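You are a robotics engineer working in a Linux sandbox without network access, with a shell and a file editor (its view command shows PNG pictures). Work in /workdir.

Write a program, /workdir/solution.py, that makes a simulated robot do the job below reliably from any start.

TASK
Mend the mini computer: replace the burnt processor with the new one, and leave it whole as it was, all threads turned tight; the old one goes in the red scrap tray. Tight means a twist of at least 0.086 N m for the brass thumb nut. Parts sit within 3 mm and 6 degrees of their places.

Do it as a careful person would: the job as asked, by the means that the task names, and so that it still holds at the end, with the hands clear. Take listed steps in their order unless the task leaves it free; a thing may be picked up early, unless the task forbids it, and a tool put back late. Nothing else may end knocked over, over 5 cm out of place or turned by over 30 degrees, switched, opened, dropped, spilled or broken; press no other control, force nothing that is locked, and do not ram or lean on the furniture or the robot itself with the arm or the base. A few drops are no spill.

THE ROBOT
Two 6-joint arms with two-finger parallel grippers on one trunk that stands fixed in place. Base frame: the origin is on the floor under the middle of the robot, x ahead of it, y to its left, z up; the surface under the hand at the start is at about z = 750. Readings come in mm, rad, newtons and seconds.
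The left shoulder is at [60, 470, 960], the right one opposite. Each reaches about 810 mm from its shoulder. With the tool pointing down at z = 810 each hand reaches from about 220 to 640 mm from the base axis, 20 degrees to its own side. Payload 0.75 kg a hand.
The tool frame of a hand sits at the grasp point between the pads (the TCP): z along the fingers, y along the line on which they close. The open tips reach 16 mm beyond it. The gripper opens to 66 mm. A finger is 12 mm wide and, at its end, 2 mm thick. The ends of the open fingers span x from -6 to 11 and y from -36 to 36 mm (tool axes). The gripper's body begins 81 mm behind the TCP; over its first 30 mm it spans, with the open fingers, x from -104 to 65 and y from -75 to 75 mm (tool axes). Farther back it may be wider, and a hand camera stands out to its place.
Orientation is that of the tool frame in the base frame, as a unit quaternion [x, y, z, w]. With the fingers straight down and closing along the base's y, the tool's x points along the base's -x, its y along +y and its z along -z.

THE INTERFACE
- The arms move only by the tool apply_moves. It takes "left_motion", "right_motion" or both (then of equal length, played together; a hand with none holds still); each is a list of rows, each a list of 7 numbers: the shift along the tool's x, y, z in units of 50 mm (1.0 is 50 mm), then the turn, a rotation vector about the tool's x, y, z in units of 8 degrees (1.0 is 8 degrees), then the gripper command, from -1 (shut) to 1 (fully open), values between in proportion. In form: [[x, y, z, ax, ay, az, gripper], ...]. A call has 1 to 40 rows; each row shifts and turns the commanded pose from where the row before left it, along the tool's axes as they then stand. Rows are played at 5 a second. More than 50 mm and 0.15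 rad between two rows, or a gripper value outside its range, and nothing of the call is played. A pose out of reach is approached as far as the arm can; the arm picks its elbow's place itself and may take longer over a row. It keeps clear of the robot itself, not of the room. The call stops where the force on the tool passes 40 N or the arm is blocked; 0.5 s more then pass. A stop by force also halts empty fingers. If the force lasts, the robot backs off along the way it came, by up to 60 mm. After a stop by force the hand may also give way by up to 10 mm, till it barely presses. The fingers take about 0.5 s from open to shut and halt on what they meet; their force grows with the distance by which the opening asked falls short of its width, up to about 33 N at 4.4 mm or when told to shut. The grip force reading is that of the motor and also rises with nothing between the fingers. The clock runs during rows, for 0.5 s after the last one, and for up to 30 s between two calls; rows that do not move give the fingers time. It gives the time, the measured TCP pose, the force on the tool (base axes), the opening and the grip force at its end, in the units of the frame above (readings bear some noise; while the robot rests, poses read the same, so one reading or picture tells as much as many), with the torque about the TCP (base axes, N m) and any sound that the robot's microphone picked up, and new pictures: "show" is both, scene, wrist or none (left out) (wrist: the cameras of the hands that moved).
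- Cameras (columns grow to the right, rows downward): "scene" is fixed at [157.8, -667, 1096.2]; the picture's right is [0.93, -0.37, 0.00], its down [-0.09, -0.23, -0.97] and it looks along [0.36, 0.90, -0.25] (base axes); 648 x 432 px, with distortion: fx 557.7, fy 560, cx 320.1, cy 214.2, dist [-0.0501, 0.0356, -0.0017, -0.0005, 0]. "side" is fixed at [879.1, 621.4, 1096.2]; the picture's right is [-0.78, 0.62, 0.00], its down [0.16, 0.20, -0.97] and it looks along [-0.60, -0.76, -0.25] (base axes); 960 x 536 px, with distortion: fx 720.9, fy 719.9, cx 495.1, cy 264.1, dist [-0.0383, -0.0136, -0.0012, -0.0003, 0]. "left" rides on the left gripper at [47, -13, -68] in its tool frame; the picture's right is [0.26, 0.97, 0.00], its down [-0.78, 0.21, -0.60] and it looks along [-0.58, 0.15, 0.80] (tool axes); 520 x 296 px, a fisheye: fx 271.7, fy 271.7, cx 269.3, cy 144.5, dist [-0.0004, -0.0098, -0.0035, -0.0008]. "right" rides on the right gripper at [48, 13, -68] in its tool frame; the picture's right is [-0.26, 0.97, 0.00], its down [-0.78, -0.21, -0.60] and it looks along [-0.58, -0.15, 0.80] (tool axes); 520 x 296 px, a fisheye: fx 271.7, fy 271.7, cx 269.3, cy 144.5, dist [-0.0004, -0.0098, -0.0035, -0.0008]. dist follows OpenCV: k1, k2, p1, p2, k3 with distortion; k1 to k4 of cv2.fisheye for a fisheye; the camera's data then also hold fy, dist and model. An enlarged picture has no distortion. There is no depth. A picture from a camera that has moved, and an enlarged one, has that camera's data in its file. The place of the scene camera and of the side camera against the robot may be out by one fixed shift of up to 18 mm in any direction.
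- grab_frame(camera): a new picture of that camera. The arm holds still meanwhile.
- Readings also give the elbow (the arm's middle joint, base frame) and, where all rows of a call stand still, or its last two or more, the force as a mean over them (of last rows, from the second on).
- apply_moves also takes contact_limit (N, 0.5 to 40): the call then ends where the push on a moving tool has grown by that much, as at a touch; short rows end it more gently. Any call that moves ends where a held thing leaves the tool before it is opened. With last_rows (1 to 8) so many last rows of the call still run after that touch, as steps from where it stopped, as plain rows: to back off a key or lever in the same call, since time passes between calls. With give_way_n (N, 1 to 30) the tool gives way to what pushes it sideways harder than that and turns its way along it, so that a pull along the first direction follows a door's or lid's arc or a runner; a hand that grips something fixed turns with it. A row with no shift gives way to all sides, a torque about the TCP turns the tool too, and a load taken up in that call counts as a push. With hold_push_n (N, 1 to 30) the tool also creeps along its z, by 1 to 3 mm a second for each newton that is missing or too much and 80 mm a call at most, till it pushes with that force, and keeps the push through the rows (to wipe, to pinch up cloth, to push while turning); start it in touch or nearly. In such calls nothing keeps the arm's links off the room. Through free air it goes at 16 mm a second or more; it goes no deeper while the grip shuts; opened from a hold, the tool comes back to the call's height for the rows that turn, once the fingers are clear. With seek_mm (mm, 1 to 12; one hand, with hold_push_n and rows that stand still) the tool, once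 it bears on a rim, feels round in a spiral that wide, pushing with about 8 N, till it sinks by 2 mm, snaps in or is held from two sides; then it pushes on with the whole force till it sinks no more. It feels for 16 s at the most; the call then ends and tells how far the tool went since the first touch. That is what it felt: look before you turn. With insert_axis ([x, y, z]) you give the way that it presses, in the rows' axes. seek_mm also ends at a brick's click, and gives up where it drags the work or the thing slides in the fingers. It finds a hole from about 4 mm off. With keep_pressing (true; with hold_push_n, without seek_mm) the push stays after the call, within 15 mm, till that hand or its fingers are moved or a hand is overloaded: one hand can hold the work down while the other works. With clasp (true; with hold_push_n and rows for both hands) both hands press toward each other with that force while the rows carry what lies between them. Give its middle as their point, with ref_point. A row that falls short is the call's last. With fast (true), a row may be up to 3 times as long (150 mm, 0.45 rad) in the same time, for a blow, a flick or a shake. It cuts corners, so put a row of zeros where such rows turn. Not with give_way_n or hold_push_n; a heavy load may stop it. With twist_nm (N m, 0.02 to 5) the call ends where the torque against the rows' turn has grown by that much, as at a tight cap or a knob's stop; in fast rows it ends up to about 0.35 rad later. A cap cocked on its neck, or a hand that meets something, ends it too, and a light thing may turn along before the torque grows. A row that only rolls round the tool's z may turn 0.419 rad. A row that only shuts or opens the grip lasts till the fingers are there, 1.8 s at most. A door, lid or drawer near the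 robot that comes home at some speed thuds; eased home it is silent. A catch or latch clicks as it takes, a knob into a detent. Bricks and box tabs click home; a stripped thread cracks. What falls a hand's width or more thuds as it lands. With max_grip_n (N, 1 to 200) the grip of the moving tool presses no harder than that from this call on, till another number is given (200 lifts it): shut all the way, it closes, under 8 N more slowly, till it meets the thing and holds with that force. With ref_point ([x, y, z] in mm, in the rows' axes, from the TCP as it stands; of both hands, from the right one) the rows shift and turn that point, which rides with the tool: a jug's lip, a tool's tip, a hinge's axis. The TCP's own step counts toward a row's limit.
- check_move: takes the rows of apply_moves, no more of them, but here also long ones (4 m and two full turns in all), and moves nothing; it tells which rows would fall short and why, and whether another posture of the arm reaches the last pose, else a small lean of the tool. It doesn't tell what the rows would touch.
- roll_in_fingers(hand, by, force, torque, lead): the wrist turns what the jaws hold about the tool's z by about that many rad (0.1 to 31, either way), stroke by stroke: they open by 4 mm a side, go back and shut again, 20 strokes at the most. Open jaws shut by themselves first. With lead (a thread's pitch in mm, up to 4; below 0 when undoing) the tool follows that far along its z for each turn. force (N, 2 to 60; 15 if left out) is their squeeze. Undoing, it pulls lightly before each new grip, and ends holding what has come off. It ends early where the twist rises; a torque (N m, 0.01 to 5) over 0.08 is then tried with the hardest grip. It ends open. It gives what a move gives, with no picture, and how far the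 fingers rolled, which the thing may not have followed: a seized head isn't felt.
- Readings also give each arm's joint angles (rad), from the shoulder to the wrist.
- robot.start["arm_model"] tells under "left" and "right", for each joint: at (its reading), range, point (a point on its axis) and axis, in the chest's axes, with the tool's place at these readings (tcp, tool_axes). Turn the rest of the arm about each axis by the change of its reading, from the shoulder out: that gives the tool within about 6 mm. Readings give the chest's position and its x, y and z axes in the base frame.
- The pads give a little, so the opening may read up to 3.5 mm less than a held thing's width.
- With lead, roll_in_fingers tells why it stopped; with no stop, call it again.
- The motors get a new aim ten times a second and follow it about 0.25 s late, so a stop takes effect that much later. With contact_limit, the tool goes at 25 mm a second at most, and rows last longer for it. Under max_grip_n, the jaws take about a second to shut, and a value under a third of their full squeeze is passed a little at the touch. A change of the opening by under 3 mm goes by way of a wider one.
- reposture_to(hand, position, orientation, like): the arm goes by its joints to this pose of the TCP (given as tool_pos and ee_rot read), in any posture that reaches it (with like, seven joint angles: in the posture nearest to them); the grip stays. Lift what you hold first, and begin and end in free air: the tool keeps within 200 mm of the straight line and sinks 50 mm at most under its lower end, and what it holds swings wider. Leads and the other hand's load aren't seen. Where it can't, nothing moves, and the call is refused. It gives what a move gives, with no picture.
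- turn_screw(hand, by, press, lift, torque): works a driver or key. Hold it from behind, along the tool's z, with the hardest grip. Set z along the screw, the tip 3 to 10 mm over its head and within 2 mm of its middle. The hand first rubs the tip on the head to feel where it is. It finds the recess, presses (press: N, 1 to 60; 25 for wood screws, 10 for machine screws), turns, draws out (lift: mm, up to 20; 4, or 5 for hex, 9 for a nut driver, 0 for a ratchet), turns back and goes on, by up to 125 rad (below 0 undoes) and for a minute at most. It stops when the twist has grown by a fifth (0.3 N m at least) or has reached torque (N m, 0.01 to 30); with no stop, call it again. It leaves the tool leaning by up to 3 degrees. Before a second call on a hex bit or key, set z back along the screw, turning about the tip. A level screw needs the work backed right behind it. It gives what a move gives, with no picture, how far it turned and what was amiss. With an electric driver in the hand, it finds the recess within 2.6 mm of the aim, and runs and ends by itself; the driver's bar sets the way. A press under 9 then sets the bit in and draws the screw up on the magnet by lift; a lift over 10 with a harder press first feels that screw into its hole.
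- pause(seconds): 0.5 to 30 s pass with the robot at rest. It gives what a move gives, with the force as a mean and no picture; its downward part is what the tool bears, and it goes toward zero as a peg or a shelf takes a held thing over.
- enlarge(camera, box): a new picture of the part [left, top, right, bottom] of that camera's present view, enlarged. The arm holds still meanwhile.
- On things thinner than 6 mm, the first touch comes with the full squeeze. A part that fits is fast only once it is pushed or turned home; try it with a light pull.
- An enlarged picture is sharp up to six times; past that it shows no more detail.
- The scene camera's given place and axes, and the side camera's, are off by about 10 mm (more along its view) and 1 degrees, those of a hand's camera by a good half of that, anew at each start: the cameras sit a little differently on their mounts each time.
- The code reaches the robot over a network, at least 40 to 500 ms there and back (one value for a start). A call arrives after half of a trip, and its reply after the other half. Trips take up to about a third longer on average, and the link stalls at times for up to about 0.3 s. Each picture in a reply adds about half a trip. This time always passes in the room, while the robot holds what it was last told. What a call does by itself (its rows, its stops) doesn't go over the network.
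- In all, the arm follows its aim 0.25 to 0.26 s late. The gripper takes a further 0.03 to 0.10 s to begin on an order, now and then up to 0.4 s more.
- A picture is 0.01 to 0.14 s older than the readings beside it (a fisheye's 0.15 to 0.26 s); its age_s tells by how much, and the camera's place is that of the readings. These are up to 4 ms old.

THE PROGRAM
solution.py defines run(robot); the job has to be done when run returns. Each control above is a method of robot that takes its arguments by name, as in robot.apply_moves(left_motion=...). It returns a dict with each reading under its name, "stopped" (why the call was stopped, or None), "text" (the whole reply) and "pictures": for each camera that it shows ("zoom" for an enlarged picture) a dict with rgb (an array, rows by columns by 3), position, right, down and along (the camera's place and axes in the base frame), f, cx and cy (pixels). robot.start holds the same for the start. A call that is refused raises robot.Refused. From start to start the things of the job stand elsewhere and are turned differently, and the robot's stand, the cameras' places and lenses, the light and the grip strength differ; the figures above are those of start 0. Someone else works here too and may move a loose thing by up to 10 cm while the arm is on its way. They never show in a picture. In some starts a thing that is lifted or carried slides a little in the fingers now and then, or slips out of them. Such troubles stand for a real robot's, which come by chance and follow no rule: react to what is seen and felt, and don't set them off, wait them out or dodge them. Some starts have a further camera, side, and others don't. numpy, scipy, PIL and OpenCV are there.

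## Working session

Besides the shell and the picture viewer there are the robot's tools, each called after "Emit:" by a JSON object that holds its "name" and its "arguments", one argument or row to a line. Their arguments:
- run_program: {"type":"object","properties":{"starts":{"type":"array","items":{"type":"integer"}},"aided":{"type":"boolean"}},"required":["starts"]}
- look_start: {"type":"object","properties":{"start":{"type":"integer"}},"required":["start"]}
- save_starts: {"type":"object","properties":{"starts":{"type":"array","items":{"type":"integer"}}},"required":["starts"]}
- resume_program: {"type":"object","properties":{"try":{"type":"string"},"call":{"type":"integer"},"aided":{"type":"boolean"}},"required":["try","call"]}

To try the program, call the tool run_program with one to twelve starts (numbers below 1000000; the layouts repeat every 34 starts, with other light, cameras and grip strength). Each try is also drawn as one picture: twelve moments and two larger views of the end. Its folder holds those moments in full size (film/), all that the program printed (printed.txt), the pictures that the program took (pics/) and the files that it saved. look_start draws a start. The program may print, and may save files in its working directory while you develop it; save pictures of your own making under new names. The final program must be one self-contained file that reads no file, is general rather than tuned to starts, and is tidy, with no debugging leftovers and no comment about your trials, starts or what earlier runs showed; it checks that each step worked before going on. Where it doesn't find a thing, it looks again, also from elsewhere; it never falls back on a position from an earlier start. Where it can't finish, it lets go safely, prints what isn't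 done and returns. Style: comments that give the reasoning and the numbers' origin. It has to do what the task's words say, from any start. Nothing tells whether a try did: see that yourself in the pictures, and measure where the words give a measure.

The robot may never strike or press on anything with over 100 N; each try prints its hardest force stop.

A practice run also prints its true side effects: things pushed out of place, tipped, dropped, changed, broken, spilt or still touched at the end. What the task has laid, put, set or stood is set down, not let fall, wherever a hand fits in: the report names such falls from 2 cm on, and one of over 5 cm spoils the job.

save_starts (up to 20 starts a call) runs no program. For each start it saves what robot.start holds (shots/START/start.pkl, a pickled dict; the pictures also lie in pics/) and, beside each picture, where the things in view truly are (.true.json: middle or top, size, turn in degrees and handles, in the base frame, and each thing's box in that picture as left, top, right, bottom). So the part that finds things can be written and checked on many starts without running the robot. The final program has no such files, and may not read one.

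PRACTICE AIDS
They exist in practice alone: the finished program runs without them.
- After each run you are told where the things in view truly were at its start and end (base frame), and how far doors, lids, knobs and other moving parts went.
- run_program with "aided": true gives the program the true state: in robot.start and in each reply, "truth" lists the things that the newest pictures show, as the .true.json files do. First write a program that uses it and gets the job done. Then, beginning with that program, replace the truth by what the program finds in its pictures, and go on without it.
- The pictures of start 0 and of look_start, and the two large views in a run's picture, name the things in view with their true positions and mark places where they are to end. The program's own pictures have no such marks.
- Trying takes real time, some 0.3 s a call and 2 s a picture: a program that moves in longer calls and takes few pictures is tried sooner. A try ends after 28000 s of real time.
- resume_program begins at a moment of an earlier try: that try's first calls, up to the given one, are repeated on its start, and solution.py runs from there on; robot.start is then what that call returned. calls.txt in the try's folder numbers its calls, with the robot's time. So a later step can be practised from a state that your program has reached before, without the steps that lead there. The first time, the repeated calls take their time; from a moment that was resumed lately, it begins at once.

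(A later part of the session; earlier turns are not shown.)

```bash
cd /workdir; cat src/c_models.py src/d_arm.py
```

```text
# ----------------------------------------------------------------------------
# The shapes of the fingers and of the parts, measured in enlarged pictures (mm)
# ----------------------------------------------------------------------------

TIP = 16.0              # the fingers' ends lie this far beyond the TCP
TIP_X = 2.8             # and their middle this far off the wrist's axis


def fingers(opening):
    """The two fingers, in the tool frame. Each is a hollow wedge that grows wider and thicker toward the hand."""
    shape = Shape(1.0)
    for side in (-1, 1):
        def corner(back, near, outer):
            x = 5 + 0.195 * back if near else -5 - 0.364 * back
            y = 1.8 + 0.444 * back if outer else -0.07 + 0.103 * back
            return np.array([TIP_X + x, side * (opening / 2 + y), TIP - back])

        shape.solid([corner(back, near, outer) for back in (0, 70) for near in (0, 1) for outer in (0, 1)])
        shape.solid([corner(back, 1, outer) + (x, 0, 0) for back, x in ((40, 0), (50, 9), (75, 12), (75, -9))
                     for outer in (0, 1)])
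        shape.line(corner(0, 0, 0), corner(0, 1, 0), "finger")
        shape.line(corner(0, 0, 0), corner(45, 0, 0), "finger")
        shape.line(corner(0, 1, 1), corner(36, 1, 1), "finger")
        apex = np.array([TIP_X - 1.27, corner(17.7, 0, 0)[1] - 0.01 * side, TIP - 17.7])
        for near in (0, 1):
            shape.line(apex, apex + corner(25, near, 0) - corner(0, near, 0), "hollow")
    return shape


# The computer's frame lies on the bench under its middle: x along the case, the blue memory strip toward -y.
CASE = np.array([170.0, 136.0])
RIM, BOARD = 24.0, 16.2
STUD_X, STUD_TOP = 46.0, 65.5
POST, PIN_TOP = (75.0, 22.0), 75.0


def computer():
    """The case and all that is fixed in it."""
    shape = Shape(2.0)
    shape.outline(rectangle(0, 0, *CASE), RIM, "case", 1)
    shape.outline(rectangle(0, 0, *CASE - 6.5), RIM, "case", -1)
    shape.outline(rectangle(0, 0, *CASE), 2.3, "case")
    shape.prism(rectangle(0, 0, *CASE - 1), 3, BOARD - 0.2)
    shape.prism(rectangle(0, -57.9, 68, 1.8), BOARD, 23, top="fittings", sense=1)
    for side in (-1, 1):
        shape.prism(rectangle(side * 83.45, 0, 3.1, CASE[1]), 3, RIM - 0.05)
        shape.prism(rectangle(0, side * 66.45, CASE[0], 3.1), 3, RIM - 0.05)
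        shape.prism(rectangle(side * 30, 55, 40.25, 14.25), BOARD, 22, top="fittings", sense=1)
        for x, y in ((69, 38), (72, -36), (71, -44)):
            shape.rod(side * x, y, 2.92, BOARD, 21.6, top="fittings", sense=1)
        shape.rod(side * STUD_X, 0, 3.4, BOARD, 46)
        shape.rod(side * STUD_X, 0, 1.95, 46, STUD_TOP - 0.7, sides="stud")
    for a, b in CORNERS:
        shape.rod(a * POST[0], b * POST[1], 3.6, BOARD + 2, 68.5, sides="post")
        shape.rod(a * POST[0], b * POST[1], 1.77, 68.5, PIN_TOP - 2)
    shape.paint([patch(0, side * 42, 120, 10, 10) for side in (-1, 1)], BOARD, "green")
    shape.paint(border(*CASE - 3, 12), RIM, "grey")
    shape.spacing = 1.2
    shape.prism(rectangle(0, 0, 43, 43), BOARD, 20.95, foot="socket")
    for quarter in range(4):
        R = turn((0, 0, quarter * np.pi / 2))
        shape.line(R @ (-10, 21.5, 20.95), R @ (10, 21.5, 20.95), "socket")
        for side in (-1, 1):
            shape.line(R @ (side * 11.3, 21.5, 23.2), R @ (side * 18.7, 21.5, 23.2), "socket")
            shape.solid([R @ (side * x, y, z) for x in (11.1, 19) for y, z in ((19.1, 21), (21.5, 21), (19.1, 22), (21.5, 23.2))])
            shape.solid([R @ (side * x, y, z) for x in (22.5, 28) for y, z in ((28.4, 16), (31.4, 16), (28.4, 28), (31.4, 29.7))])
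    return shape


# Each loose part has its frame under its middle, with the axes of the computer when it is in its seat.

def bracket():
    shape = Shape(2.0)
    shape.outline(rectangle(0, 0, 161.8, 56.95), 14, "plate")
    shape.circle(0, 0, 14.3, 26.25, "fan", -1)
    shape.circle(0, 0, 11.6, 8.5, "fan", 1)
    shape.prism(rectangle(0, 0, 54, 54), 0, 10.5)
    for side in (-1, 1):
        shape.prism(rectangle(side * 53.95, 0, 53.9, 56.9), 12, 13.95)
        shape.prism(rectangle(0, side * 27.5, 54, 1.9), 12, 13.95)
    shape.paint([patch(side * 53, 0, 42, 46, 9) for side in (-1, 1)], 14, "grey")
    shape.paint(polygon(0, 0, 18, 12), 12, "dark")
    shape.paint(patch(0, 0, 6, 6, 3), 11.6, "pale")
    shape.spacing = 0.8
    for a, b in CORNERS:
        shape.circle(a * POST[0], b * POST[1], 14, 2.45, "hole")
    return shape


def nut():
    shape = Shape(0.8)
    shape.rod(0, 0, 8.75, 2.8, 11.6, top="top", foot="knurl", sides="knurl")
    shape.circle(0, 0, 11.6, 2.1, "hole")
    shape.rod(0, 0, 4.5, 0, 2.8, foot="hub")
    shape.paint(polygon(0, 0, 6, 12), 11.6, "yellow")
    return shape


def bar():
    shape = Shape(1.5)
    shape.prism(rectangle(0, 0, 107.9, 12), 0.3, 5.5, top="bar", foot="bar")
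    shape.paint(patch(0, 0, 100, 5, 5), 5.6, "blue")
    shape.spacing = 0.8
    for side in (-1, 1):
        shape.circle(side * STUD_X, 0, 6, 3.0, "hole")
    return shape


def sink():
    shape = Shape(2.5)
    shape.prism(rectangle(0, 0, 56.1, 56.1), 0, 21.8, foot="block")
    for fin in np.arange(-7, 8) * 3.91:
        for side in (-1, 1):
            shape.line((fin - 0.5, side * 28.05, 21.85), (fin + 0.5, side * 28.05, 21.85), "block")
            for sense in (-1, 1):
                face = fin + 0.73 * sense
                tag, sense = ("block", 0) if abs(face) > 28 else ("fins", sense * side)
                shape.line((face, side * 8, 21.85), (face, side * 27, 21.85), tag, sense)
    for side in (-1, 1):
        shape.line((-27, side * 7, 21.85), (27, side * 7, 21.85), "block")
    shape.paint(patch(0, 0, 50, 8, 4), 21.9, "grey")
    return shape


MARK = patch(-15.2, -15.2, 2.4, 2.4, 1.2)       # points of a processor's yellow triangle, were it in its first corner


def chip():
    shape = Shape(1.0)
    shape.prism(rectangle(0, 0, 37.25, 37.25), 0, 1.2, top="substrate")
    shape.prism(rectangle(0, 0, 29.6, 29.6), 1, 3.95)
    for quarter in range(4):
        R = turn((0, 0, quarter * np.pi / 2))
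        shape.line(R @ (-12.5, 15.05, 4), R @ (12.5, 15.05, 4), "lid")
    shape.paint(border(34, 34, 4), 1.3, "green")
    shape.paint(patch(0, 0, 12, 12, 4), 4, "grey")
    return shape


def rounded(shape, length, width, z, radius, tag, sense=0):
    """The straight parts of a rectangle with round corners."""
    corners = rectangle(0, 0, length, width)
    for a, b in zip(corners, np.roll(corners, -1, 0)):
        inset = radius * unit(b - a)
        shape.line((*(a + inset), z), (*(b - inset), z), tag, sense)


REST_HEIGHT = 12.0


def rest():
    """The plate that the new processor waits on, raised on a block that it hides."""
    shape = Shape(1.5)
    shape.prism(rectangle(0, 0, 58, 58), 0, 3.4)
    rounded(shape, 59.5, 59.5, 3.5, 7, "rest", 1)
    shape.paint(border(51, 51, 6), 3.5, "pale")
    return shape


TRAY, TRAY_FLOOR = np.array([100.0, 85.0, 22.0]), 4.0


def tray():
    shape = Shape(2.0)
    rounded(shape, *TRAY - (0.6, 0.6, 1), 10, "rim")
    rounded(shape, *TRAY - (5.6, 5.6, 0.6), 8, "rim", -1)
    rounded(shape, *TRAY[:2], 1.5, 10, "foot")
    shape.prism(rectangle(0, 0, *TRAY[:2] - 5), 0, TRAY_FLOOR)
    for side in (-1, 1):
        shape.prism(rectangle(side * (TRAY[0] / 2 - 1.5), 0, 2, TRAY[1] - 10), 0, TRAY[2] - 1)
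        shape.prism(rectangle(0, side * (TRAY[1] / 2 - 1.5), TRAY[0] - 10, 2), 0, TRAY[2] - 1)
    shape.paint(patch(0, 0, *TRAY[:2] - 10, 8), TRAY[2], "red")
    return shape


# ----------------------------------------------------------------------------
# The arms
# ----------------------------------------------------------------------------

FULL_OPENING = 66.0
MOVING_JOINTS = [0, 1, 3, 4, 5, 6]      # the third of the seven readings belongs to no joint
STRAIGHT_ELBOW = 0.2                    # the elbow's reading with the arm stretched out


class Trouble(Exception):
    """A step didn't work out."""


def pointing_down(position, yaw=0.0, pitch=0.0):
    """A tool pose with the fingers down. The camera looks toward the bearing yaw, with pitch more steeply."""
    return pose(position, turn((0, 0, yaw)) @ np.diag([-1.0, 1.0, -1.0]) @ turn((0, pitch, 0)))


def heading(T):
    """The bearing that the camera of a tool at T looks toward."""
    return float(np.arctan2(-T[0, 1], T[1, 1]))


def between(A, B, share):
    """The pose on the straight way from A to B."""
    return pose(A[:3, 3] + share * (B[:3, 3] - A[:3, 3]), A[:3, :3] @ turn(share * turn_of(inv(A) @ B)))


def raised(T, height):
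    return pose((0, 0, height)) @ T


def backed(T, distance):
    """The tool drawn back along its fingers."""
    return T @ pose((0, 0, -distance))


class Chain:
    """The joints of one arm, from robot.start["arm_model"]."""

    def __init__(self, model, chest):
        self.zero = np.array(model["at"])[MOVING_JOINTS]
        self.limits = np.array(model["range"])[MOVING_JOINTS]
        self.points = np.array(model["point"])[MOVING_JOINTS] + chest
        self.axes = unit(np.array(model["axis"])[MOVING_JOINTS])
        self.tool = pose(np.array(model["tcp"]) + chest, turn(turn_of(np.array(model["tool_axes"]).T)))
        self.shoulder = self.points[1]
        self.waist_sense = np.sign(self.axes[0, 2])
        self.roll_sense = np.sign(self.axes[5] @ self.tool[:3, 2])      # 1 if the last joint turns as a screw goes in

    def forward(self, q):
        """The tool's pose, and its rates (shift, turn; base axes) with each joint."""
        M, axes, points = np.eye(4), [], []
        for axis, point, R in zip(self.axes, self.points, turn(self.axes * (q - self.zero)[:, None])):
            axes.append(M[:3, :3] @ axis)
            points.append(apply(M, point))
            M = M @ pose(point - R @ point, R)
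        T = M @ self.tool
        return T, np.vstack([np.cross(axes, T[:3, 3] - np.array(points)).T, np.transpose(axes)])

    def solve(self, T, q):
        """The joint angles near q that give the tool pose T, or None."""
        weight = np.array([1, 1, 1, 200, 200, 200.0])
        q = np.array(q, float)
        for _ in range(60):
            now, J = self.forward(q)
            error = np.r_[T[:3, 3] - now[:3, 3], turn_of(T[:3, :3] @ now[:3, :3].T)] * weight
            if np.linalg.norm(error) < 0.01:
                return q
            J = J * weight[:, None]
            step = np.linalg.solve(J.T @ J + 4 * np.eye(6), J.T @ error)
            q += step * min(1, 0.3 / np.abs(step).max())
            q[2] = max(q[2], STRAIGHT_ELBOW + 0.02)
        return None


class Arm:
    """One arm, moved in true poses: the joints' zero errors and their friction are allowed for here.

    A joint comes to rest short of its aim by sag + band when it went up, by sag - band when it went down.
    Both are learnt from the readings as the arm moves, and added to the rows.
    """

    def __init__(self, robot, side):
        self.robot, self.side = robot, side
        start = robot.start
        self.chain = Chain(start["arm_model"][side], np.array(start["chest position"]))
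        self.offsets = np.zeros(6)
        self.opening = FULL_OPENING
        self.clicks = 0         # how often a catch has been heard to take
        self.take(start)
        self.aim, self.heading = self.q.copy(), np.zeros(6)
        self.lag = np.c_[np.zeros(6), np.array([3, 12, 4, 4, 4, 3]) * 1e-3]
        self.lag_covariance = np.array([np.diag([s, b]) ** 2 for s, b in zip((2, 8, 5, 4, 4, 4), (1, 5, 2, 1, 1, 1))]) * 1e-6
        self.lens = Picture(start["pictures"][side])
        self.eye = inv(self.read_pose) @ self.lens.told_pose        # the camera in the tool frame
        self.cast = np.zeros(2)

    def take(self, reply):
        """Keeps the readings of a reply."""
        side = self.side
        self.reply = reply
        self.read_pose = pose(reply[side + "_tool_pos"], Rotation.from_quat(reply[side + "_ee_rot"]).as_matrix())
        self.q = np.array(reply[side + "_joint angles"])[MOVING_JOINTS]
        self.gap = reply[side + "_finger_gap"]
        return reply

    @property
    def T(self):
        return self.chain.forward(self.q + self.offsets)[0]

    @property
    def camera(self):
        return self.T @ self.eye

    def bearing(self, point):
        return float(np.arctan2(*(point[:2] - self.chain.shoulder[:2])[::-1]))

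    def distance(self, points):
        return np.linalg.norm(np.asarray(points)[..., :2] - self.chain.shoulder[:2], axis=-1)

    def leaning(self, T, lean):
        """T tipped about its origin, its top toward the shoulder."""
        bearing = self.bearing(T[:3, 3])
        return pose(T[:3, 3], turn(lean * np.array([np.sin(bearing), -np.cos(bearing), 0])) @ T[:3, :3])

    def twist(self, T):
        """How far the wrist is rolled from its middle with the tool at T."""
        return wrap(heading(T) - self.bearing(T[:3, 3]))

    def joints_for(self, T, near=None):
        """The readings at which the tool is truly at T, or None where the arm can't get there with room to spare."""
        if near is None:
            waist, roll = self.chain.waist_sense * self.bearing(T[:3, 3]), -self.chain.roll_sense * self.twist(T)
            near = np.array([waist, 0.3, 1.3, 0, 1.3, roll])        # elbow up, hand down
        q = self.chain.solve(T, near + self.offsets)
        if q is None:
            return None
        q = q - self.offsets
        inside = np.all((q > self.chain.limits[:, 0] + 0.04) & (q < self.chain.limits[:, 1] - 0.04))
        return q if inside and q[2] > STRAIGHT_ELBOW + 0.12 else None

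    def reaches(self, T, lift, spare=0):
        """Whether the tool gets to T and to lift above it, also spare farther out."""
        T = pose((*spare * unit(T[:2, 3] - self.chain.shoulder[:2]), 0)) @ T
        return all(self.joints_for(raised(T, height)) is not None for height in (0, lift))

    def line(self, goals, speed):
        """Joint readings, one set a row, along straight lines through the goals; speed in mm a second."""
        poses = [self.T, *goals]
        steps = np.array([gap_between(A, B) for A, B in zip(poses, poses[1:])])
        rows = np.maximum(np.linalg.norm(steps[:, :3], axis=1) / (speed / 5), np.linalg.norm(steps[:, 3:], axis=1) / 0.12)
        ends = np.r_[0, np.cumsum(rows + 1e-6)]
        path = [self.q]
        for place in np.interp(np.linspace(0, ends[-1], int(ends[-1]) + 2)[1:], ends, np.arange(len(poses))):
            k = min(int(place), len(goals) - 1)
            T = between(poses[k], poses[k + 1], place - k)
            path.append(self.joints_for(T, path[-1]))
            if path[-1] is None:
                raise Trouble(f"the {self.side} arm can't reach {T[:3, 3].round()}")
        return path[1:]

    def follow(self, path, rest=1, touching=False, **options):
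        """Plays a path of joint readings. Returns why the arm was stopped, or None."""
        aims, place, heading = [self.aim], self.q.copy(), self.heading.copy()
        moved = np.zeros(6, bool)
        for q in path:
            going = np.abs(q - place) > 0.0007          # half a step of the joints' encoders
            fresh = np.where(going, np.sign(q - place), heading)
            lag = self.lag[:, 0] + self.lag[:, 1] * fresh
            if np.any((fresh != heading)[:3]) and len(path) > 1 and len(aims) == 1:
                aims.append(np.where(fresh != heading, place + lag, aims[-1]))      # take up the slack first
            heading, moved, place = fresh, moved | going, np.where(going, q, place)
            aims.append(np.where(going, q + lag, aims[-1]))
        before, self.aim, self.heading = self.q, aims[-1], heading
        stopped = self.play([self.chain.forward(aim)[0] for aim in aims], rest, **options)
        if not stopped and not touching:
            self.learn(moved, np.abs(self.q - before))
        return stopped

    def play(self, poses, rest, **options):
        rows = []
        for A, B in zip(poses, poses[1:]):
            step = gap_between(A, B)
            count = int(np.ceil(max(np.linalg.norm(step[:3]) / 48, np.linalg.norm(step[3:]) / 0.145, 1e-6)))
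            for k in range(count):
                rows.append(self.row(gap_between(between(A, B, k / count), between(A, B, (k + 1) / count))))
        rows += [self.row()] * rest
        for first in range(0, len(rows), 40):
            stopped = self.run(rows[first:first + 40], **options)
            if stopped:
                return stopped
        return None

    def row(self, step=np.zeros(6)):
        return [float(x) for x in (*step[:3] / 50, *step[3:] / (8 * DEG), 2 * self.opening / FULL_OPENING - 1)]

    def learn(self, moved, travel):
        """A Kalman step for the sag and the band of each joint that moved."""
        for j in range(6):
            P = self.lag_covariance[j]
            P += np.diag([0.0007 ** 2 + (0.02 * travel[1:3].sum() * (j in (1, 2))) ** 2, (0.003 * travel[j]) ** 2])
            if moved[j]:
                h = np.array([1, self.heading[j]])
                gain = P @ h / (h @ P @ h + 0.002 ** 2)
                self.lag[j] += gain * (self.aim[j] - self.q[j] - h @ self.lag[j])
                P -= np.outer(gain, h @ P)
        self.lag[:, 1] = np.clip(self.lag[:, 1], 0.001, 0.03)

    def lose_aim(self):
        """A stop sets the aim to about where the arm stands; what is left over shows as a new sag."""
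        self.aim, self.heading = self.q.copy(), np.zeros(6)
        self.lag_covariance[:, 0, 0] += 0.006 ** 2

    def move(self, *goals, speed=150, **options):
        self.insist(self.follow(self.line(goals, speed), **options))

    def settle(self, goal, beside, above, tries=7, touching=False):
        """Friction leaves the tool a millimetre or two off, differently each time: moves until the readings are near."""
        more = np.zeros(3)
        for _ in range(tries):
            self.move(pose(more) @ goal, speed=50, touching=touching)
            off = self.T[:3, 3] - goal[:3, 3]
            if np.hypot(*off[:2]) < beside and abs(off[2]) < above:
                return True
            if touching:        # the lags aren't learnt then, so a lasting error is made up for here
                more = np.clip(more - 0.3 * off, -3, 3)
        return False

    def bear_down(self, goal):
        """Lowers the tool past the goal until something holds it up. Returns how far above the goal that is."""
        for depth in (2.5, 5, 8, 11):       # the arm gives 1 to 3 N for each millimetre
            self.move(raised(goal, -depth), speed=25, touching=True)
            height = self.T[2, 3] - goal[2, 3]
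            if height > 1.5 - depth and (height < 0.8 or depth > 3):
                break
        return height

    def insist(self, stopped):
        if stopped:
            raise Trouble(f"the {self.side} arm was stopped: {stopped}")

    def run(self, rows, **options):
        reply = self.take(self.robot.apply_moves(**{self.side + "_motion": rows}, **options))
        self.clicks += any("heard" in line and ("snap" in line or "click" in line) for line in reply["text"].splitlines())
        stopped = reply["stopped"] or ("out of reach" if "out of reach" in reply["text"] else None)
        if stopped:
            self.lose_aim()
        return stopped

    def grip(self, opening):
        self.opening = float(np.clip(opening, 0, FULL_OPENING))
        self.run([self.row()])

    def roll(self, angle, rate=0.41, **options):
        """Turns the last joint alone to this angle (growing as a screw goes in), at most by rate a row."""
        angle -= self.chain.roll_sense * self.aim[5]
        count = int(np.ceil(abs(angle) / rate))
        self.aim[5] += self.chain.roll_sense * angle
        return self.run([self.row(np.r_[0, 0, 0, 0, 0, angle / count]) for _ in range(count)] + [self.row()], **options)

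    @property
    def rolled(self):
        return self.chain.roll_sense * self.q[5]
```

```bash
cd /workdir; cat src/e_things.py src/f_looking.py
```

```text
# ----------------------------------------------------------------------------
# The things of the job, and where they are believed to be
# ----------------------------------------------------------------------------

class Thing:
    """A thing lies on its own, or rides on a carrier: the computer or a hand."""

    def __init__(self, name, shape, size, period, alike=None):
        self.name, self.shape, self.size = name, shape, np.array(size, float)
        self.period = period            # its outline is the same when turned by this
        self.alike = alike              # a turn that only a close look tells apart
        self.carrier = self.local = None
        self.doubt = 0.0                # how far from there it may have been moved
        self.home = None                # where it stood at first

    @property
    def known(self):
        return self.local is not None and (not isinstance(self.carrier, Thing) or self.carrier.known)

    @property
    def T(self):
        return self.local if self.carrier is None else self.carrier.T @ self.local

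    @property
    def middle(self):
        return apply(self.T, (0, 0, self.size[2] / 2))

    def put(self, T, carrier=None):
        self.carrier, self.local = carrier, T if carrier is None else inv(carrier.T) @ T
        self.doubt = 0.0

    def box(self):
        """Points on the bottom and the top of the box round it."""
        points = patch(0, 0, *self.size[:2], 15)
        return np.vstack([np.c_[points, np.full(len(points), z)] for z in (0, self.size[2])])


class Part(Thing):
    """A part of the computer. It is gripped across its y.

    seat: its place in the computer.        grip: where the middle of the fingertips goes (x, z).
    catch: the height over the seat at which it first meets its pins or guides.
    play: how far to the side it may then be.       stops: the height down to which it slides.
    """

    def __init__(self, name, shape, size, period, seat, grip, opening, catch, play, stops=0.0):
        super().__init__(name, shape, size, period)
        self.seat, self.grip, self.opening = flat(*seat), grip, opening
        self.catch, self.play, self.stops = catch, play, stops
        self.fast = False       # whether it has been put in and pressed or turned home

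    @property
    def round(self):
        return self.period < 0.5

    def fits(self, gap, endwise=False):
        """Whether the fingers' opening tells that they hold it; their pads give by up to 3.5 mm."""
        return -3.6 < gap - self.size[2 if endwise else 1] < 1.2


class Bench:
    """A map of where the bare wood of the bench has been seen."""

    PITCH = 4.0

    def __init__(self):
        self.height = 750.0
        self.x, self.y = np.meshgrid(np.arange(160, 720, self.PITCH), np.arange(-400, 800, self.PITCH), indexing="ij")
        self.wood = np.zeros(self.x.shape, np.float32)
        self.beyond = np.zeros(self.x.shape, bool)

    def note(self, view, anew=False):
        """One view of bare wood is proof, unless things may have been moved since (anew)."""
        seen = view.plan(view.picture.tint("wood"), self.x, self.y, self.height)
        seen[np.hypot(self.x - view.camera[0, 3], self.y - view.camera[1, 3]) > 400] = np.nan
        self.wood = np.where(np.isnan(seen), self.wood, seen) if anew else np.fmax(self.wood, seen)

    def under(self, thing, margin):
        local = apply(inv(level(thing.T)), np.stack([self.x, self.y, 0 * self.x], -1))
        return np.all(np.abs(local[..., :2]) < thing.size[:2] / 2 + margin, -1)

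    def find_edge(self):
        """A wooden stool may stand before the bench: all that is nearer than its straight edge is ruled out."""
        wood = ndimage.uniform_filter(self.wood, 5) > 0.5
        columns = wood.any(0)
        x, y = self.x[wood.argmax(0), 0][columns], self.y[0, columns]
        slopes = np.linspace(-0.3, 0.3, 61)
        offsets = x - slopes[:, None] * y
        votes = (np.abs(offsets[:, :, None] - offsets[:, None]) < 5).sum(2)
        slope, column = np.unravel_index(votes.argmax(), votes.shape)
        self.beyond = self.x < offsets[slope, column] + slopes[slope] * self.y

    def room(self, obstacles):
        """A function that tells how far points are inside the bare bench (below 0: outside). Obstacles: (thing, margin)."""
        free = (ndimage.uniform_filter(self.wood, 3) > 0.5) & ~self.beyond
        for thing, margin in obstacles:
            free &= ~self.under(thing, margin)
        free = np.pad(free, 1)
        room = (ndimage.distance_transform_edt(free) - ndimage.distance_transform_edt(~free)) * self.PITCH

        def room_at(points):
            cells = np.round((points[..., :2] - (self.x[0, 0], self.y[0, 0])) / self.PITCH).astype(int) + 1
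            return room[tuple(np.moveaxis(np.clip(cells, 0, np.array(room.shape) - 1), -1, 0))]

        return room_at


def stacked(layers):
    return np.vstack([np.c_[points, np.full(len(points), z)] for points, z in layers])


# The undersides of the hand's camera and of the gripper's body, in the tool frame.
BODY = stacked([(patch(50, 0, 40, 70, 18), -55), (patch(-20, 0, 170, 150, 22), -81)])


def hand_points(opening):
    """Points on the hand, with the space between the fingers counted in."""
    return np.vstack([BODY, stacked((patch(TIP_X - 0.085 * back, 0, 10 + 0.56 * back, opening + 4 + 0.9 * back, 25), TIP - back)
                                    for back in (0, 12, 25, 50, 75))])


def finger_points(opening):
    """Points on each finger, close enough together that no post or wall slips between them."""
    return stacked((border(10 + 0.56 * back, 1.9 + 0.34 * back, 3 + back / 10)
                    + (TIP_X - 0.085 * back, side * (opening / 2 + 0.9 + 0.27 * back)), TIP - back)
                   for back in (0, 3, 7, 12, 18, 25, 33, 42, 52, 64) for side in (-1, 1))


class Scene:
    """The arms and the things, and the ways that lead over them."""

    def __init__(self, robot):
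        self.robot, self.bench = robot, Bench()
        self.left, self.right = Arm(robot, "left"), Arm(robot, "right")
        self.computer = Thing("the computer", computer(), (*CASE, PIN_TOP), np.pi, np.pi)
        self.tray = Thing("the scrap tray", tray(), TRAY, np.pi, np.pi / 2)
        self.bracket = Part("the fan bracket", bracket(), (162, 57, 14), np.pi, (0, 0, 57), (5, 6), 66, 6, 1.3)
        # A nut is gripped on the wrist's axis, and it rests on its thread until it is turned.
        self.nuts = [Part("a thumb nut", nut(), (17.5, 17.5, 11.6), 10 * DEG, (x, 0, 53), (-TIP_X + 0.5, 4.5), 28, 12.5, 1.0, 4.2)
                     for x in (-STUD_X, STUD_X)]
        # The bar is gripped off its middle, so that the camera sees both of its holes.
        self.bar = Part("the clamp bar", bar(), (108, 11.9, 6), np.pi, (0, 0, 47), (-10, 2), 26, 18.5, 1.1)
        self.sink = Part("the heat sink", sink(), (56, 56.1, 22), np.pi, (0, 0, 25), (0, 9), 66, 7, 1.8)
        self.old, self.new = (Part(f"the {which} processor", chip(), (37.4, 37.4, 4.4), np.pi / 2, (0, 0, 21), (0, 0), 48, 2.5, 1.0)
                              for which in ("burnt", "new"))
        self.rest = Part("the chip rest", rest(), (60, 60, REST_HEIGHT + 4.4), np.pi / 2, (0, 0, 0), (0, 0), 66, 0, 0)
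        for part in (self.bracket, *self.nuts, self.bar, self.sink, self.old):
            part.carrier, part.local = self.computer, part.seat
        self.new.carrier, self.new.local = self.rest, flat(0, 0, REST_HEIGHT)
        self.things = [self.computer, self.bracket, *self.nuts, self.bar, self.sink, self.old, self.new, self.rest, self.tray]

    def load(self, arm):
        return next((thing for thing in self.things if thing.carrier is arm), None)

    def standing(self, *but):
        return [thing for thing in self.things if thing.known and thing.carrier is None and thing not in but]

    def others(self, *but):
        """All known things but these and what rides on them."""
        return [thing for thing in self.things if thing.known and not any(one and one in (thing, thing.carrier) for one in but)]

    def headroom(self, arm, T, floor, margin=15, gap=12, but=()):
        """How far the tool must rise from T for the hand and its load to pass gap above all within margin of them."""
        load = self.load(arm)
        points = hand_points(load.opening if load else arm.opening)
        if load:
            points = np.vstack([points, apply(load.local, load.box())])
        points = apply(T, points)
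        rise = self.bench.height + floor - points[:, 2].min()
        for thing in self.others(load, *but):
            frame = inv(level(thing.T))
            local, own = apply(frame, points), apply(frame @ thing.T, thing.box())
            sizes = [np.r_[2 * np.abs(own[:, :2]).max(0), own[:, 2].max()]]
            # The computer is high only along its middle.
            for size in ((*CASE, 32), (162, 57, PIN_TOP)) if thing is self.computer else sizes:
                over = np.all(np.abs(local[:, :2]) < np.array(size[:2]) / 2 + margin + thing.doubt, 1)
                if over.any():
                    rise = max(rise, size[2] + gap - local[over, 2].min())
        return rise

    def clearance(self, points, but):
        """For each set of points: how near it comes to the bench or to any thing but one."""
        distances = [thing.shape.distance(apply(inv(thing.T), points)) for thing in self.others(but)]
        return np.min([points[..., 2] - self.bench.height, *distances], 0).min(-1)

    def body_is_free(self, T, room):
        """Whether the hand's body stays off the bench, and comes low only where that is bare. room: see Bench.room."""
        points = apply(T, BODY)
        heights = points[:, 2] - self.bench.height
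        return heights.min() > 5 and np.all(room(points[heights < 35]) > -10)

    def travel(self, arm, goal, speed=190):
        """Up, over and down to the goal, swinging round the shoulder. A load is carried low, so that it can't fall far."""
        end = arm.joints_for(goal)
        if end is None:
            raise Trouble(f"the {arm.side} arm can't reach {goal[:3, 3].round()}")
        start, distance = arm.T, np.linalg.norm(goal[:2, 3] - arm.T[:2, 3])
        count = int(max(distance / 15, np.abs(end - arm.q).max() / 0.1)) + 2
        poses = [arm.chain.forward(q + arm.offsets)[0] for q in np.linspace(arm.q, end, count)]
        for T, share in zip(poses, np.linspace(0, 1, count)):
            T[2, 3] = min(start[2, 3] + share * (goal[2, 3] - start[2, 3]), T[2, 3])
            floor = 22 if self.load(arm) else min(40 + 0.7 * distance * min(share, 1 - share), PIN_TOP + 15)
            T[2, 3] += max(0, self.headroom(arm, T, floor))
        heights = np.array([T[2, 3] for T in poses])
        apart = np.abs(np.arange(count) - np.arange(count)[:, None]) * max(distance / count, 5)
        for T, height in zip(poses, (heights - 0.7 * apart).max(1)):
            T[2, 3] = height
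            inward = 8 * unit(arm.chain.shoulder[:2] - T[:2, 3])
            while arm.distance(T[:3, 3]) > 450 and arm.joints_for(raised(T, 3)) is None:
                T[:2, 3] += inward      # higher up the arm doesn't reach as far
        arm.move(*poses, goal, speed=speed)

    def withdraw(self, arm):
        """Up and to its own side, out of the other arm's way."""
        self.travel(arm, pointing_down((340, 0.9 * arm.chain.shoulder[1], self.bench.height + 270)), 260)


# ----------------------------------------------------------------------------
# Looking with a hand's camera
# ----------------------------------------------------------------------------

SURE = 0.56     # share of a shape's edges found: a right fit finds 0.7 or more, a wrong one under 0.45


class Looking(Scene):
    def view(self, arm, point=None, half=148):
        """An enlarged picture round a point, or of all that shows between the fingers."""
        middle = np.array([arm.lens.width, arm.lens.height]) / 2
        pixel = middle if point is None else arm.lens.project(apply(inv(arm.camera), point))
        pixel = np.clip(pixel, half, 2 * middle - half)
        box = [int(x) for x in (*(pixel - half), *(pixel + half))]
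        picture = Picture(self.robot.enlarge(camera=arm.side, box=box)["pictures"]["zoom"], arm.cast)
        return View(picture, arm.camera, [(fingers(arm.gap), arm.T, 1.0)])

    def overview(self, arm):
        picture = Picture(self.robot.grab_frame(camera=arm.side)["pictures"][arm.side], arm.cast)
        return View(picture, arm.camera, [(fingers(arm.gap), arm.T, 1.0)])

    def behind(self, view, *but):
        """The view, with all known things but these as hiding what lies behind them."""
        hiders = [(thing.shape, thing.T, 0.5) for thing in self.others(*but) if not thing.doubt]
        return View(view.picture, view.camera, view.hiders + hiders)

    def whole(self, thing, but=()):
        """A thing's shape together with what rides on it."""
        shape = copy.deepcopy(thing.shape)
        for part in self.things:
            if part.carrier is thing and not part.doubt:
                shape.add(part.shape, part.local, () if part in but else ("plate", "fan", "block", "substrate", "lid"))
        return shape

    def fit(self, view, thing, T, shift, angle, but=()):
        """Fits a thing to a view near T; shift (mm) and angle (degrees) tell how near."""
        fit = locate([self.behind(view, thing)], self.whole(thing, but), T, spread(shift, angle))
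        fit.good = fit.score > SURE and fit.count >= 40
        return fit

    def spot(self, view, thing, but=()):
        """Fits a thing near its last pose, and keeps the result if it is good. What it rests on tells how it can lie."""
        if isinstance(thing.carrier, Arm) and abs(thing.local[1, 2]) < 0.7:
            # Flat pads leave a thing free only to slide and to swing between them.
            up = unit(thing.local[:3, 2] * (1, 0, 1))
            across = np.array([0, np.copysign(1, thing.local[1, 1]), 0])
            held, tip = pose(thing.local[:3, 3] * (1, 0, 1), np.c_[np.cross(across, up), across, up]), pose((0, 0, TIP - 3))
            guesses = [(thing.carrier.T @ held, (2.5, 0.4, 2.5), (0.7, 5, 0.5))]
            guesses += [(thing.carrier.T @ nudge(tip, (0, 0, 0, 0, swing * DEG, 0)) @ inv(tip) @ held, (6, 1, 6), (3, 12, 2))
                        for swing in (0, 25, -25, 50, -50)]
        elif tilt_of(thing.T) > 6 * DEG:
            guesses = [(thing.T, 1.5, 2), (thing.T, 4, 9)]
        elif thing.carrier is self.computer:
            guesses = [(self.computer.T @ level(thing.local), (1, 1, 1.2), (1, 1, 1.5)), (thing.T, 3.5, 6)]
        else:
            guesses = [(level(thing.T), (3, 3, 1.5), (0.6, 0.6, 2)), (thing.T, (7, 7, 4), (3, 3, 6))]
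        for guess in guesses:
            fit = self.fit(view, thing, *guess, but)
            if fit.good:
                thing.put(fit.T, thing.carrier)
                return True
        return False

    def see(self, arm, *things):
        """Looks at things close to the hand, and tells whether all of them were where they were expected."""
        view = self.view(arm)
        if things[0].carrier is self.computer:
            things = (self.computer, *things)
        return all([self.spot(view, thing, things) for thing in things])

    def marked_corner(self, view, part):
        """Which corner of a processor (0 to 3) bears the yellow triangle, or None if that doesn't show clearly."""
        yellow = []
        for quarter in range(4):
            points = apply(part.T @ flat(0, 0, 4.4, quarter * np.pi / 2), np.c_[MARK, np.zeros(len(MARK))])
            pixels = view.picture.project(apply(inv(view.camera), points))
            yellow.append(-np.median(view.picture.sample(pixels[None], view.picture.shades()[1] - view.picture.shades()[2] / 2)))
        second, first = np.sort(yellow)[-2:]
        return int(np.argmax(yellow)) if first - second > 0.15 else None

    def viewpoint(self, arm, point, distance, swing=0.0, pitch=0.0):
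        """A tool pose whose camera has the point that far away, just above the fingertips in its picture."""
        way = distance * unit(np.array([10, 0, TIP]) - arm.eye[:3, 3])
        for lean in np.arange(0, 70, 5) * DEG:      # the farther the point, the more the hand leans out
            T = arm.leaning(pointing_down(point, arm.bearing(point) + swing, pitch), lean) @ pose(-arm.eye[:3, 3] - way)
            T = raised(T, max(0, self.headroom(arm, T, 45, margin=15 + (FULL_OPENING - arm.opening) / 2, gap=20)))
            if arm.distance(T[:3, 3]) > 240 and arm.joints_for(raised(T, 15)) is not None:
                return T
        raise Trouble(f"the {arm.side} hand can't get a view of {np.round(point)}")

    def gaze(self, arm, *aim):
        """Takes the camera to a viewpoint. Empty fingers open wide there, to free its view."""
        self.travel(arm, self.viewpoint(arm, *aim), 260)
        if self.load(arm) is None and arm.opening < FULL_OPENING:
            arm.grip(FULL_OPENING)

    def learn_eye(self, arm):
        """The camera sits differently on its mount each time: the fingers, whose shape is known, tell how."""
        for opening in (50, 40, 58):
            arm.grip(opening)
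            x = int(arm.lens.project(apply(inv(arm.eye), (TIP_X, 0, TIP)))[0])
            zoom = self.robot.enlarge(camera=arm.side, box=[x - 150, 10, x + 150, arm.lens.height])
            view = View(Picture(zoom["pictures"]["zoom"]), arm.eye)
            fit = locate([view], fingers(opening), np.eye(4), spread((6, 6, 11), 0.6, arm.eye))
            if fit.score > SURE:
                arm.eye = inv(fit.T) @ arm.eye
                break
            arm.move(pose((0, 0.1 * arm.chain.shoulder[1], 0)) @ arm.T)     # against another background
        else:
            raise Trouble(f"the {arm.side} camera doesn't show the fingers")
        # The fingers are a colourless grey, so their shade in the first picture is the camera's colour cast.
        pixels = patch(arm.lens.width / 2, arm.lens.height / 2, arm.lens.width - 9, arm.lens.height - 9, 6)
        grey = fingers(FULL_OPENING).hides(arm.eye[:3, 3], apply(arm.eye, 200 * arm.lens.rays(pixels)), -2)
        arm.cast = np.array([np.median(arm.lens.sample(pixels[None, grey], shade)) for shade in arm.lens.shades()[:2]])
        arm.opening = FULL_OPENING

    def calibrate(self, arm, doubt, anchored=False):
        """Finds the joints' zero errors (doubt: their size in degrees) from five views of the level computer.

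        With anchored, the computer keeps the place that the other arm has found, so both arms agree on it.
        """
        start, first, sights = arm.offsets, level(self.computer.T), []
        hold = np.array([3, 3, 1, DEG] if anchored else [100, 100, 2, 1])

        def errors(x):
            misses = [gap_between(arm.chain.forward(q + x[:6])[0], nudge(first, np.r_[x[6:9], 0, 0, x[9]]) @ inv(seen))
                      / np.repeat([1, 0.25 * DEG], 3) for q, seen in sights]       # what one view is good for
            return np.concatenate([(x[:6] - start) / (doubt * DEG), x[6:] / hold, *misses])

        for distance, swing, pitch in ((290, 0, 0), (230, 50, 10), (230, -55, -12), (180, 0, -15), (170, -10, 12), (210, 25, 0), (210, -25, 0)):
            self.gaze(arm, self.computer.middle, distance, swing * DEG, pitch * DEG)
            off = doubt / 1.3 if not sights else 1 if len(sights) == 1 else 0.6
            fit = self.fit(self.view(arm, self.computer.middle), self.computer, self.computer.T, off * np.array([7, 7, 4]), off * np.array([1.3, 1.3, 2]))
            if not fit.good:
                self.find(arm, self.computer)
                first, sights = level(self.computer.T), []
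                continue
            sights.append((arm.q, inv(arm.T) @ fit.T))
            x = least_squares(errors, np.r_[arm.offsets, np.zeros(4)], x_scale="jac").x
            arm.offsets = x[:6]
            self.computer.put(nudge(first, np.r_[x[6:9], 0, 0, x[9]]))
            if len(sights) == 5:
                break
        if len(sights) < 4 or errors(x)[10:].std() > 1.2:
            raise Trouble(f"the {arm.side} hand's views of the computer don't agree")
        self.bench.height = self.computer.T[2, 3]

    def hunt(self, arm, view, thing, centre, reach, doubt=1.0, least=0.45):
        """Seeks a thing in a view by its colours, and makes sure of it by its edges."""
        base = self.bench.height + (REST_HEIGHT / 2 if thing is self.new else 0)
        spots = self.whole(thing).top_spots()
        if thing is not self.new:
            around = border(*thing.size[:2] + 22, 10)
            spots.append(("wood", np.c_[around, np.zeros(len(around))]))
        for T, _ in search(self.behind(view, thing), spots, base, centre, reach, thing.size[0], thing.period, least):
            if thing.known:
                T = T @ flat(0, 0, 0, thing.period * round(wrap(yaw_of(thing.T) - yaw_of(T)) / thing.period))
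            middle = apply(T, (0, 0, thing.size[2] / 2))
            half = np.clip(0.9 * arm.lens.f[0] * thing.size[0] / np.linalg.norm(middle - view.camera[:3, 3]), 40, 148)
            close = self.view(arm, middle, half)
            turns = (0, thing.alike) if thing.alike else (0,)
            fits = [self.fit(close, thing, T @ flat(0, 0, 0, yaw), doubt * np.array([4, 4, 5]), (doubt, doubt, 5)) for yaw in turns]
            fit = max(fits, key=lambda fit: fit.score)
            if fit.good and fit.score > 0.65:
                thing.put(fit.T)
                return True
        return False

    def find(self, arm, thing, doubt=1.0):
        """Looks for a thing on the bench: round its last place, then all over the arm's side."""
        small = thing.size[1] < 58
        places = [(x, np.sign(arm.chain.shoulder[1]) * y) for y in (70, 250, -60, 430) for x in (420, 330, 510)]
        if thing.known:
            places = [thing.T[:2, 3] + step for step in [(0, 0), *polygon(0, 0, 95, 6)]] + places
        for place in places:
            try:
                self.gaze(arm, np.r_[place, self.bench.height], 260 if small else 370, 0, 10 * DEG)
            except Trouble:
                continue
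            if self.hunt(arm, self.view(arm) if small else self.overview(arm), thing, place, 170 if small else 280, doubt):
                return
        raise Trouble(f"{thing.name} is nowhere to be seen")

    def survey(self, arm):
        """Finds the chip rest and the tray, and maps the bare bench."""
        x, y = self.computer.T[:2, 3]
        views = []
        for place in ((x - 90, y - 90), (x - 90, y + 170), (x + 40, y + 120), (460, 450), (330, 480)):
            self.gaze(arm, np.r_[place, self.bench.height], 380, 0, 20 * DEG)
            views.append(self.overview(arm))
            for thing in (self.rest, self.tray):
                if not thing.known:
                    self.hunt(arm, views[-1], thing, place, 260, least=0.78)
        if not self.rest.known:
            self.find(arm, self.rest)
        for view in views:
            self.bench.note(view)
        for thing in self.standing():
            self.bench.wood[self.bench.under(thing, 14)] = 1        # with the strip that it hides or shades
        self.bench.find_edge()

    def steady_view(self, arm, point, distance, swing):
        """A view of a point. If it shows the computer, that tells the camera's pose better than the joints do."""
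        self.gaze(arm, point, distance, swing, 10 * DEG)
        view = self.view(arm)
        fit = self.fit(view, self.computer, self.computer.T, (3, 3, 1.5), (0.6, 0.6, 2))
        if fit.good and fit.count > 250:
            shift = self.computer.T @ inv(fit.T)
            view = View(view.picture, shift @ view.camera, [(shape, shift @ T, swell) for shape, T, swell in view.hiders])
        return view

    def seek(self, arm, part):
        pass
```

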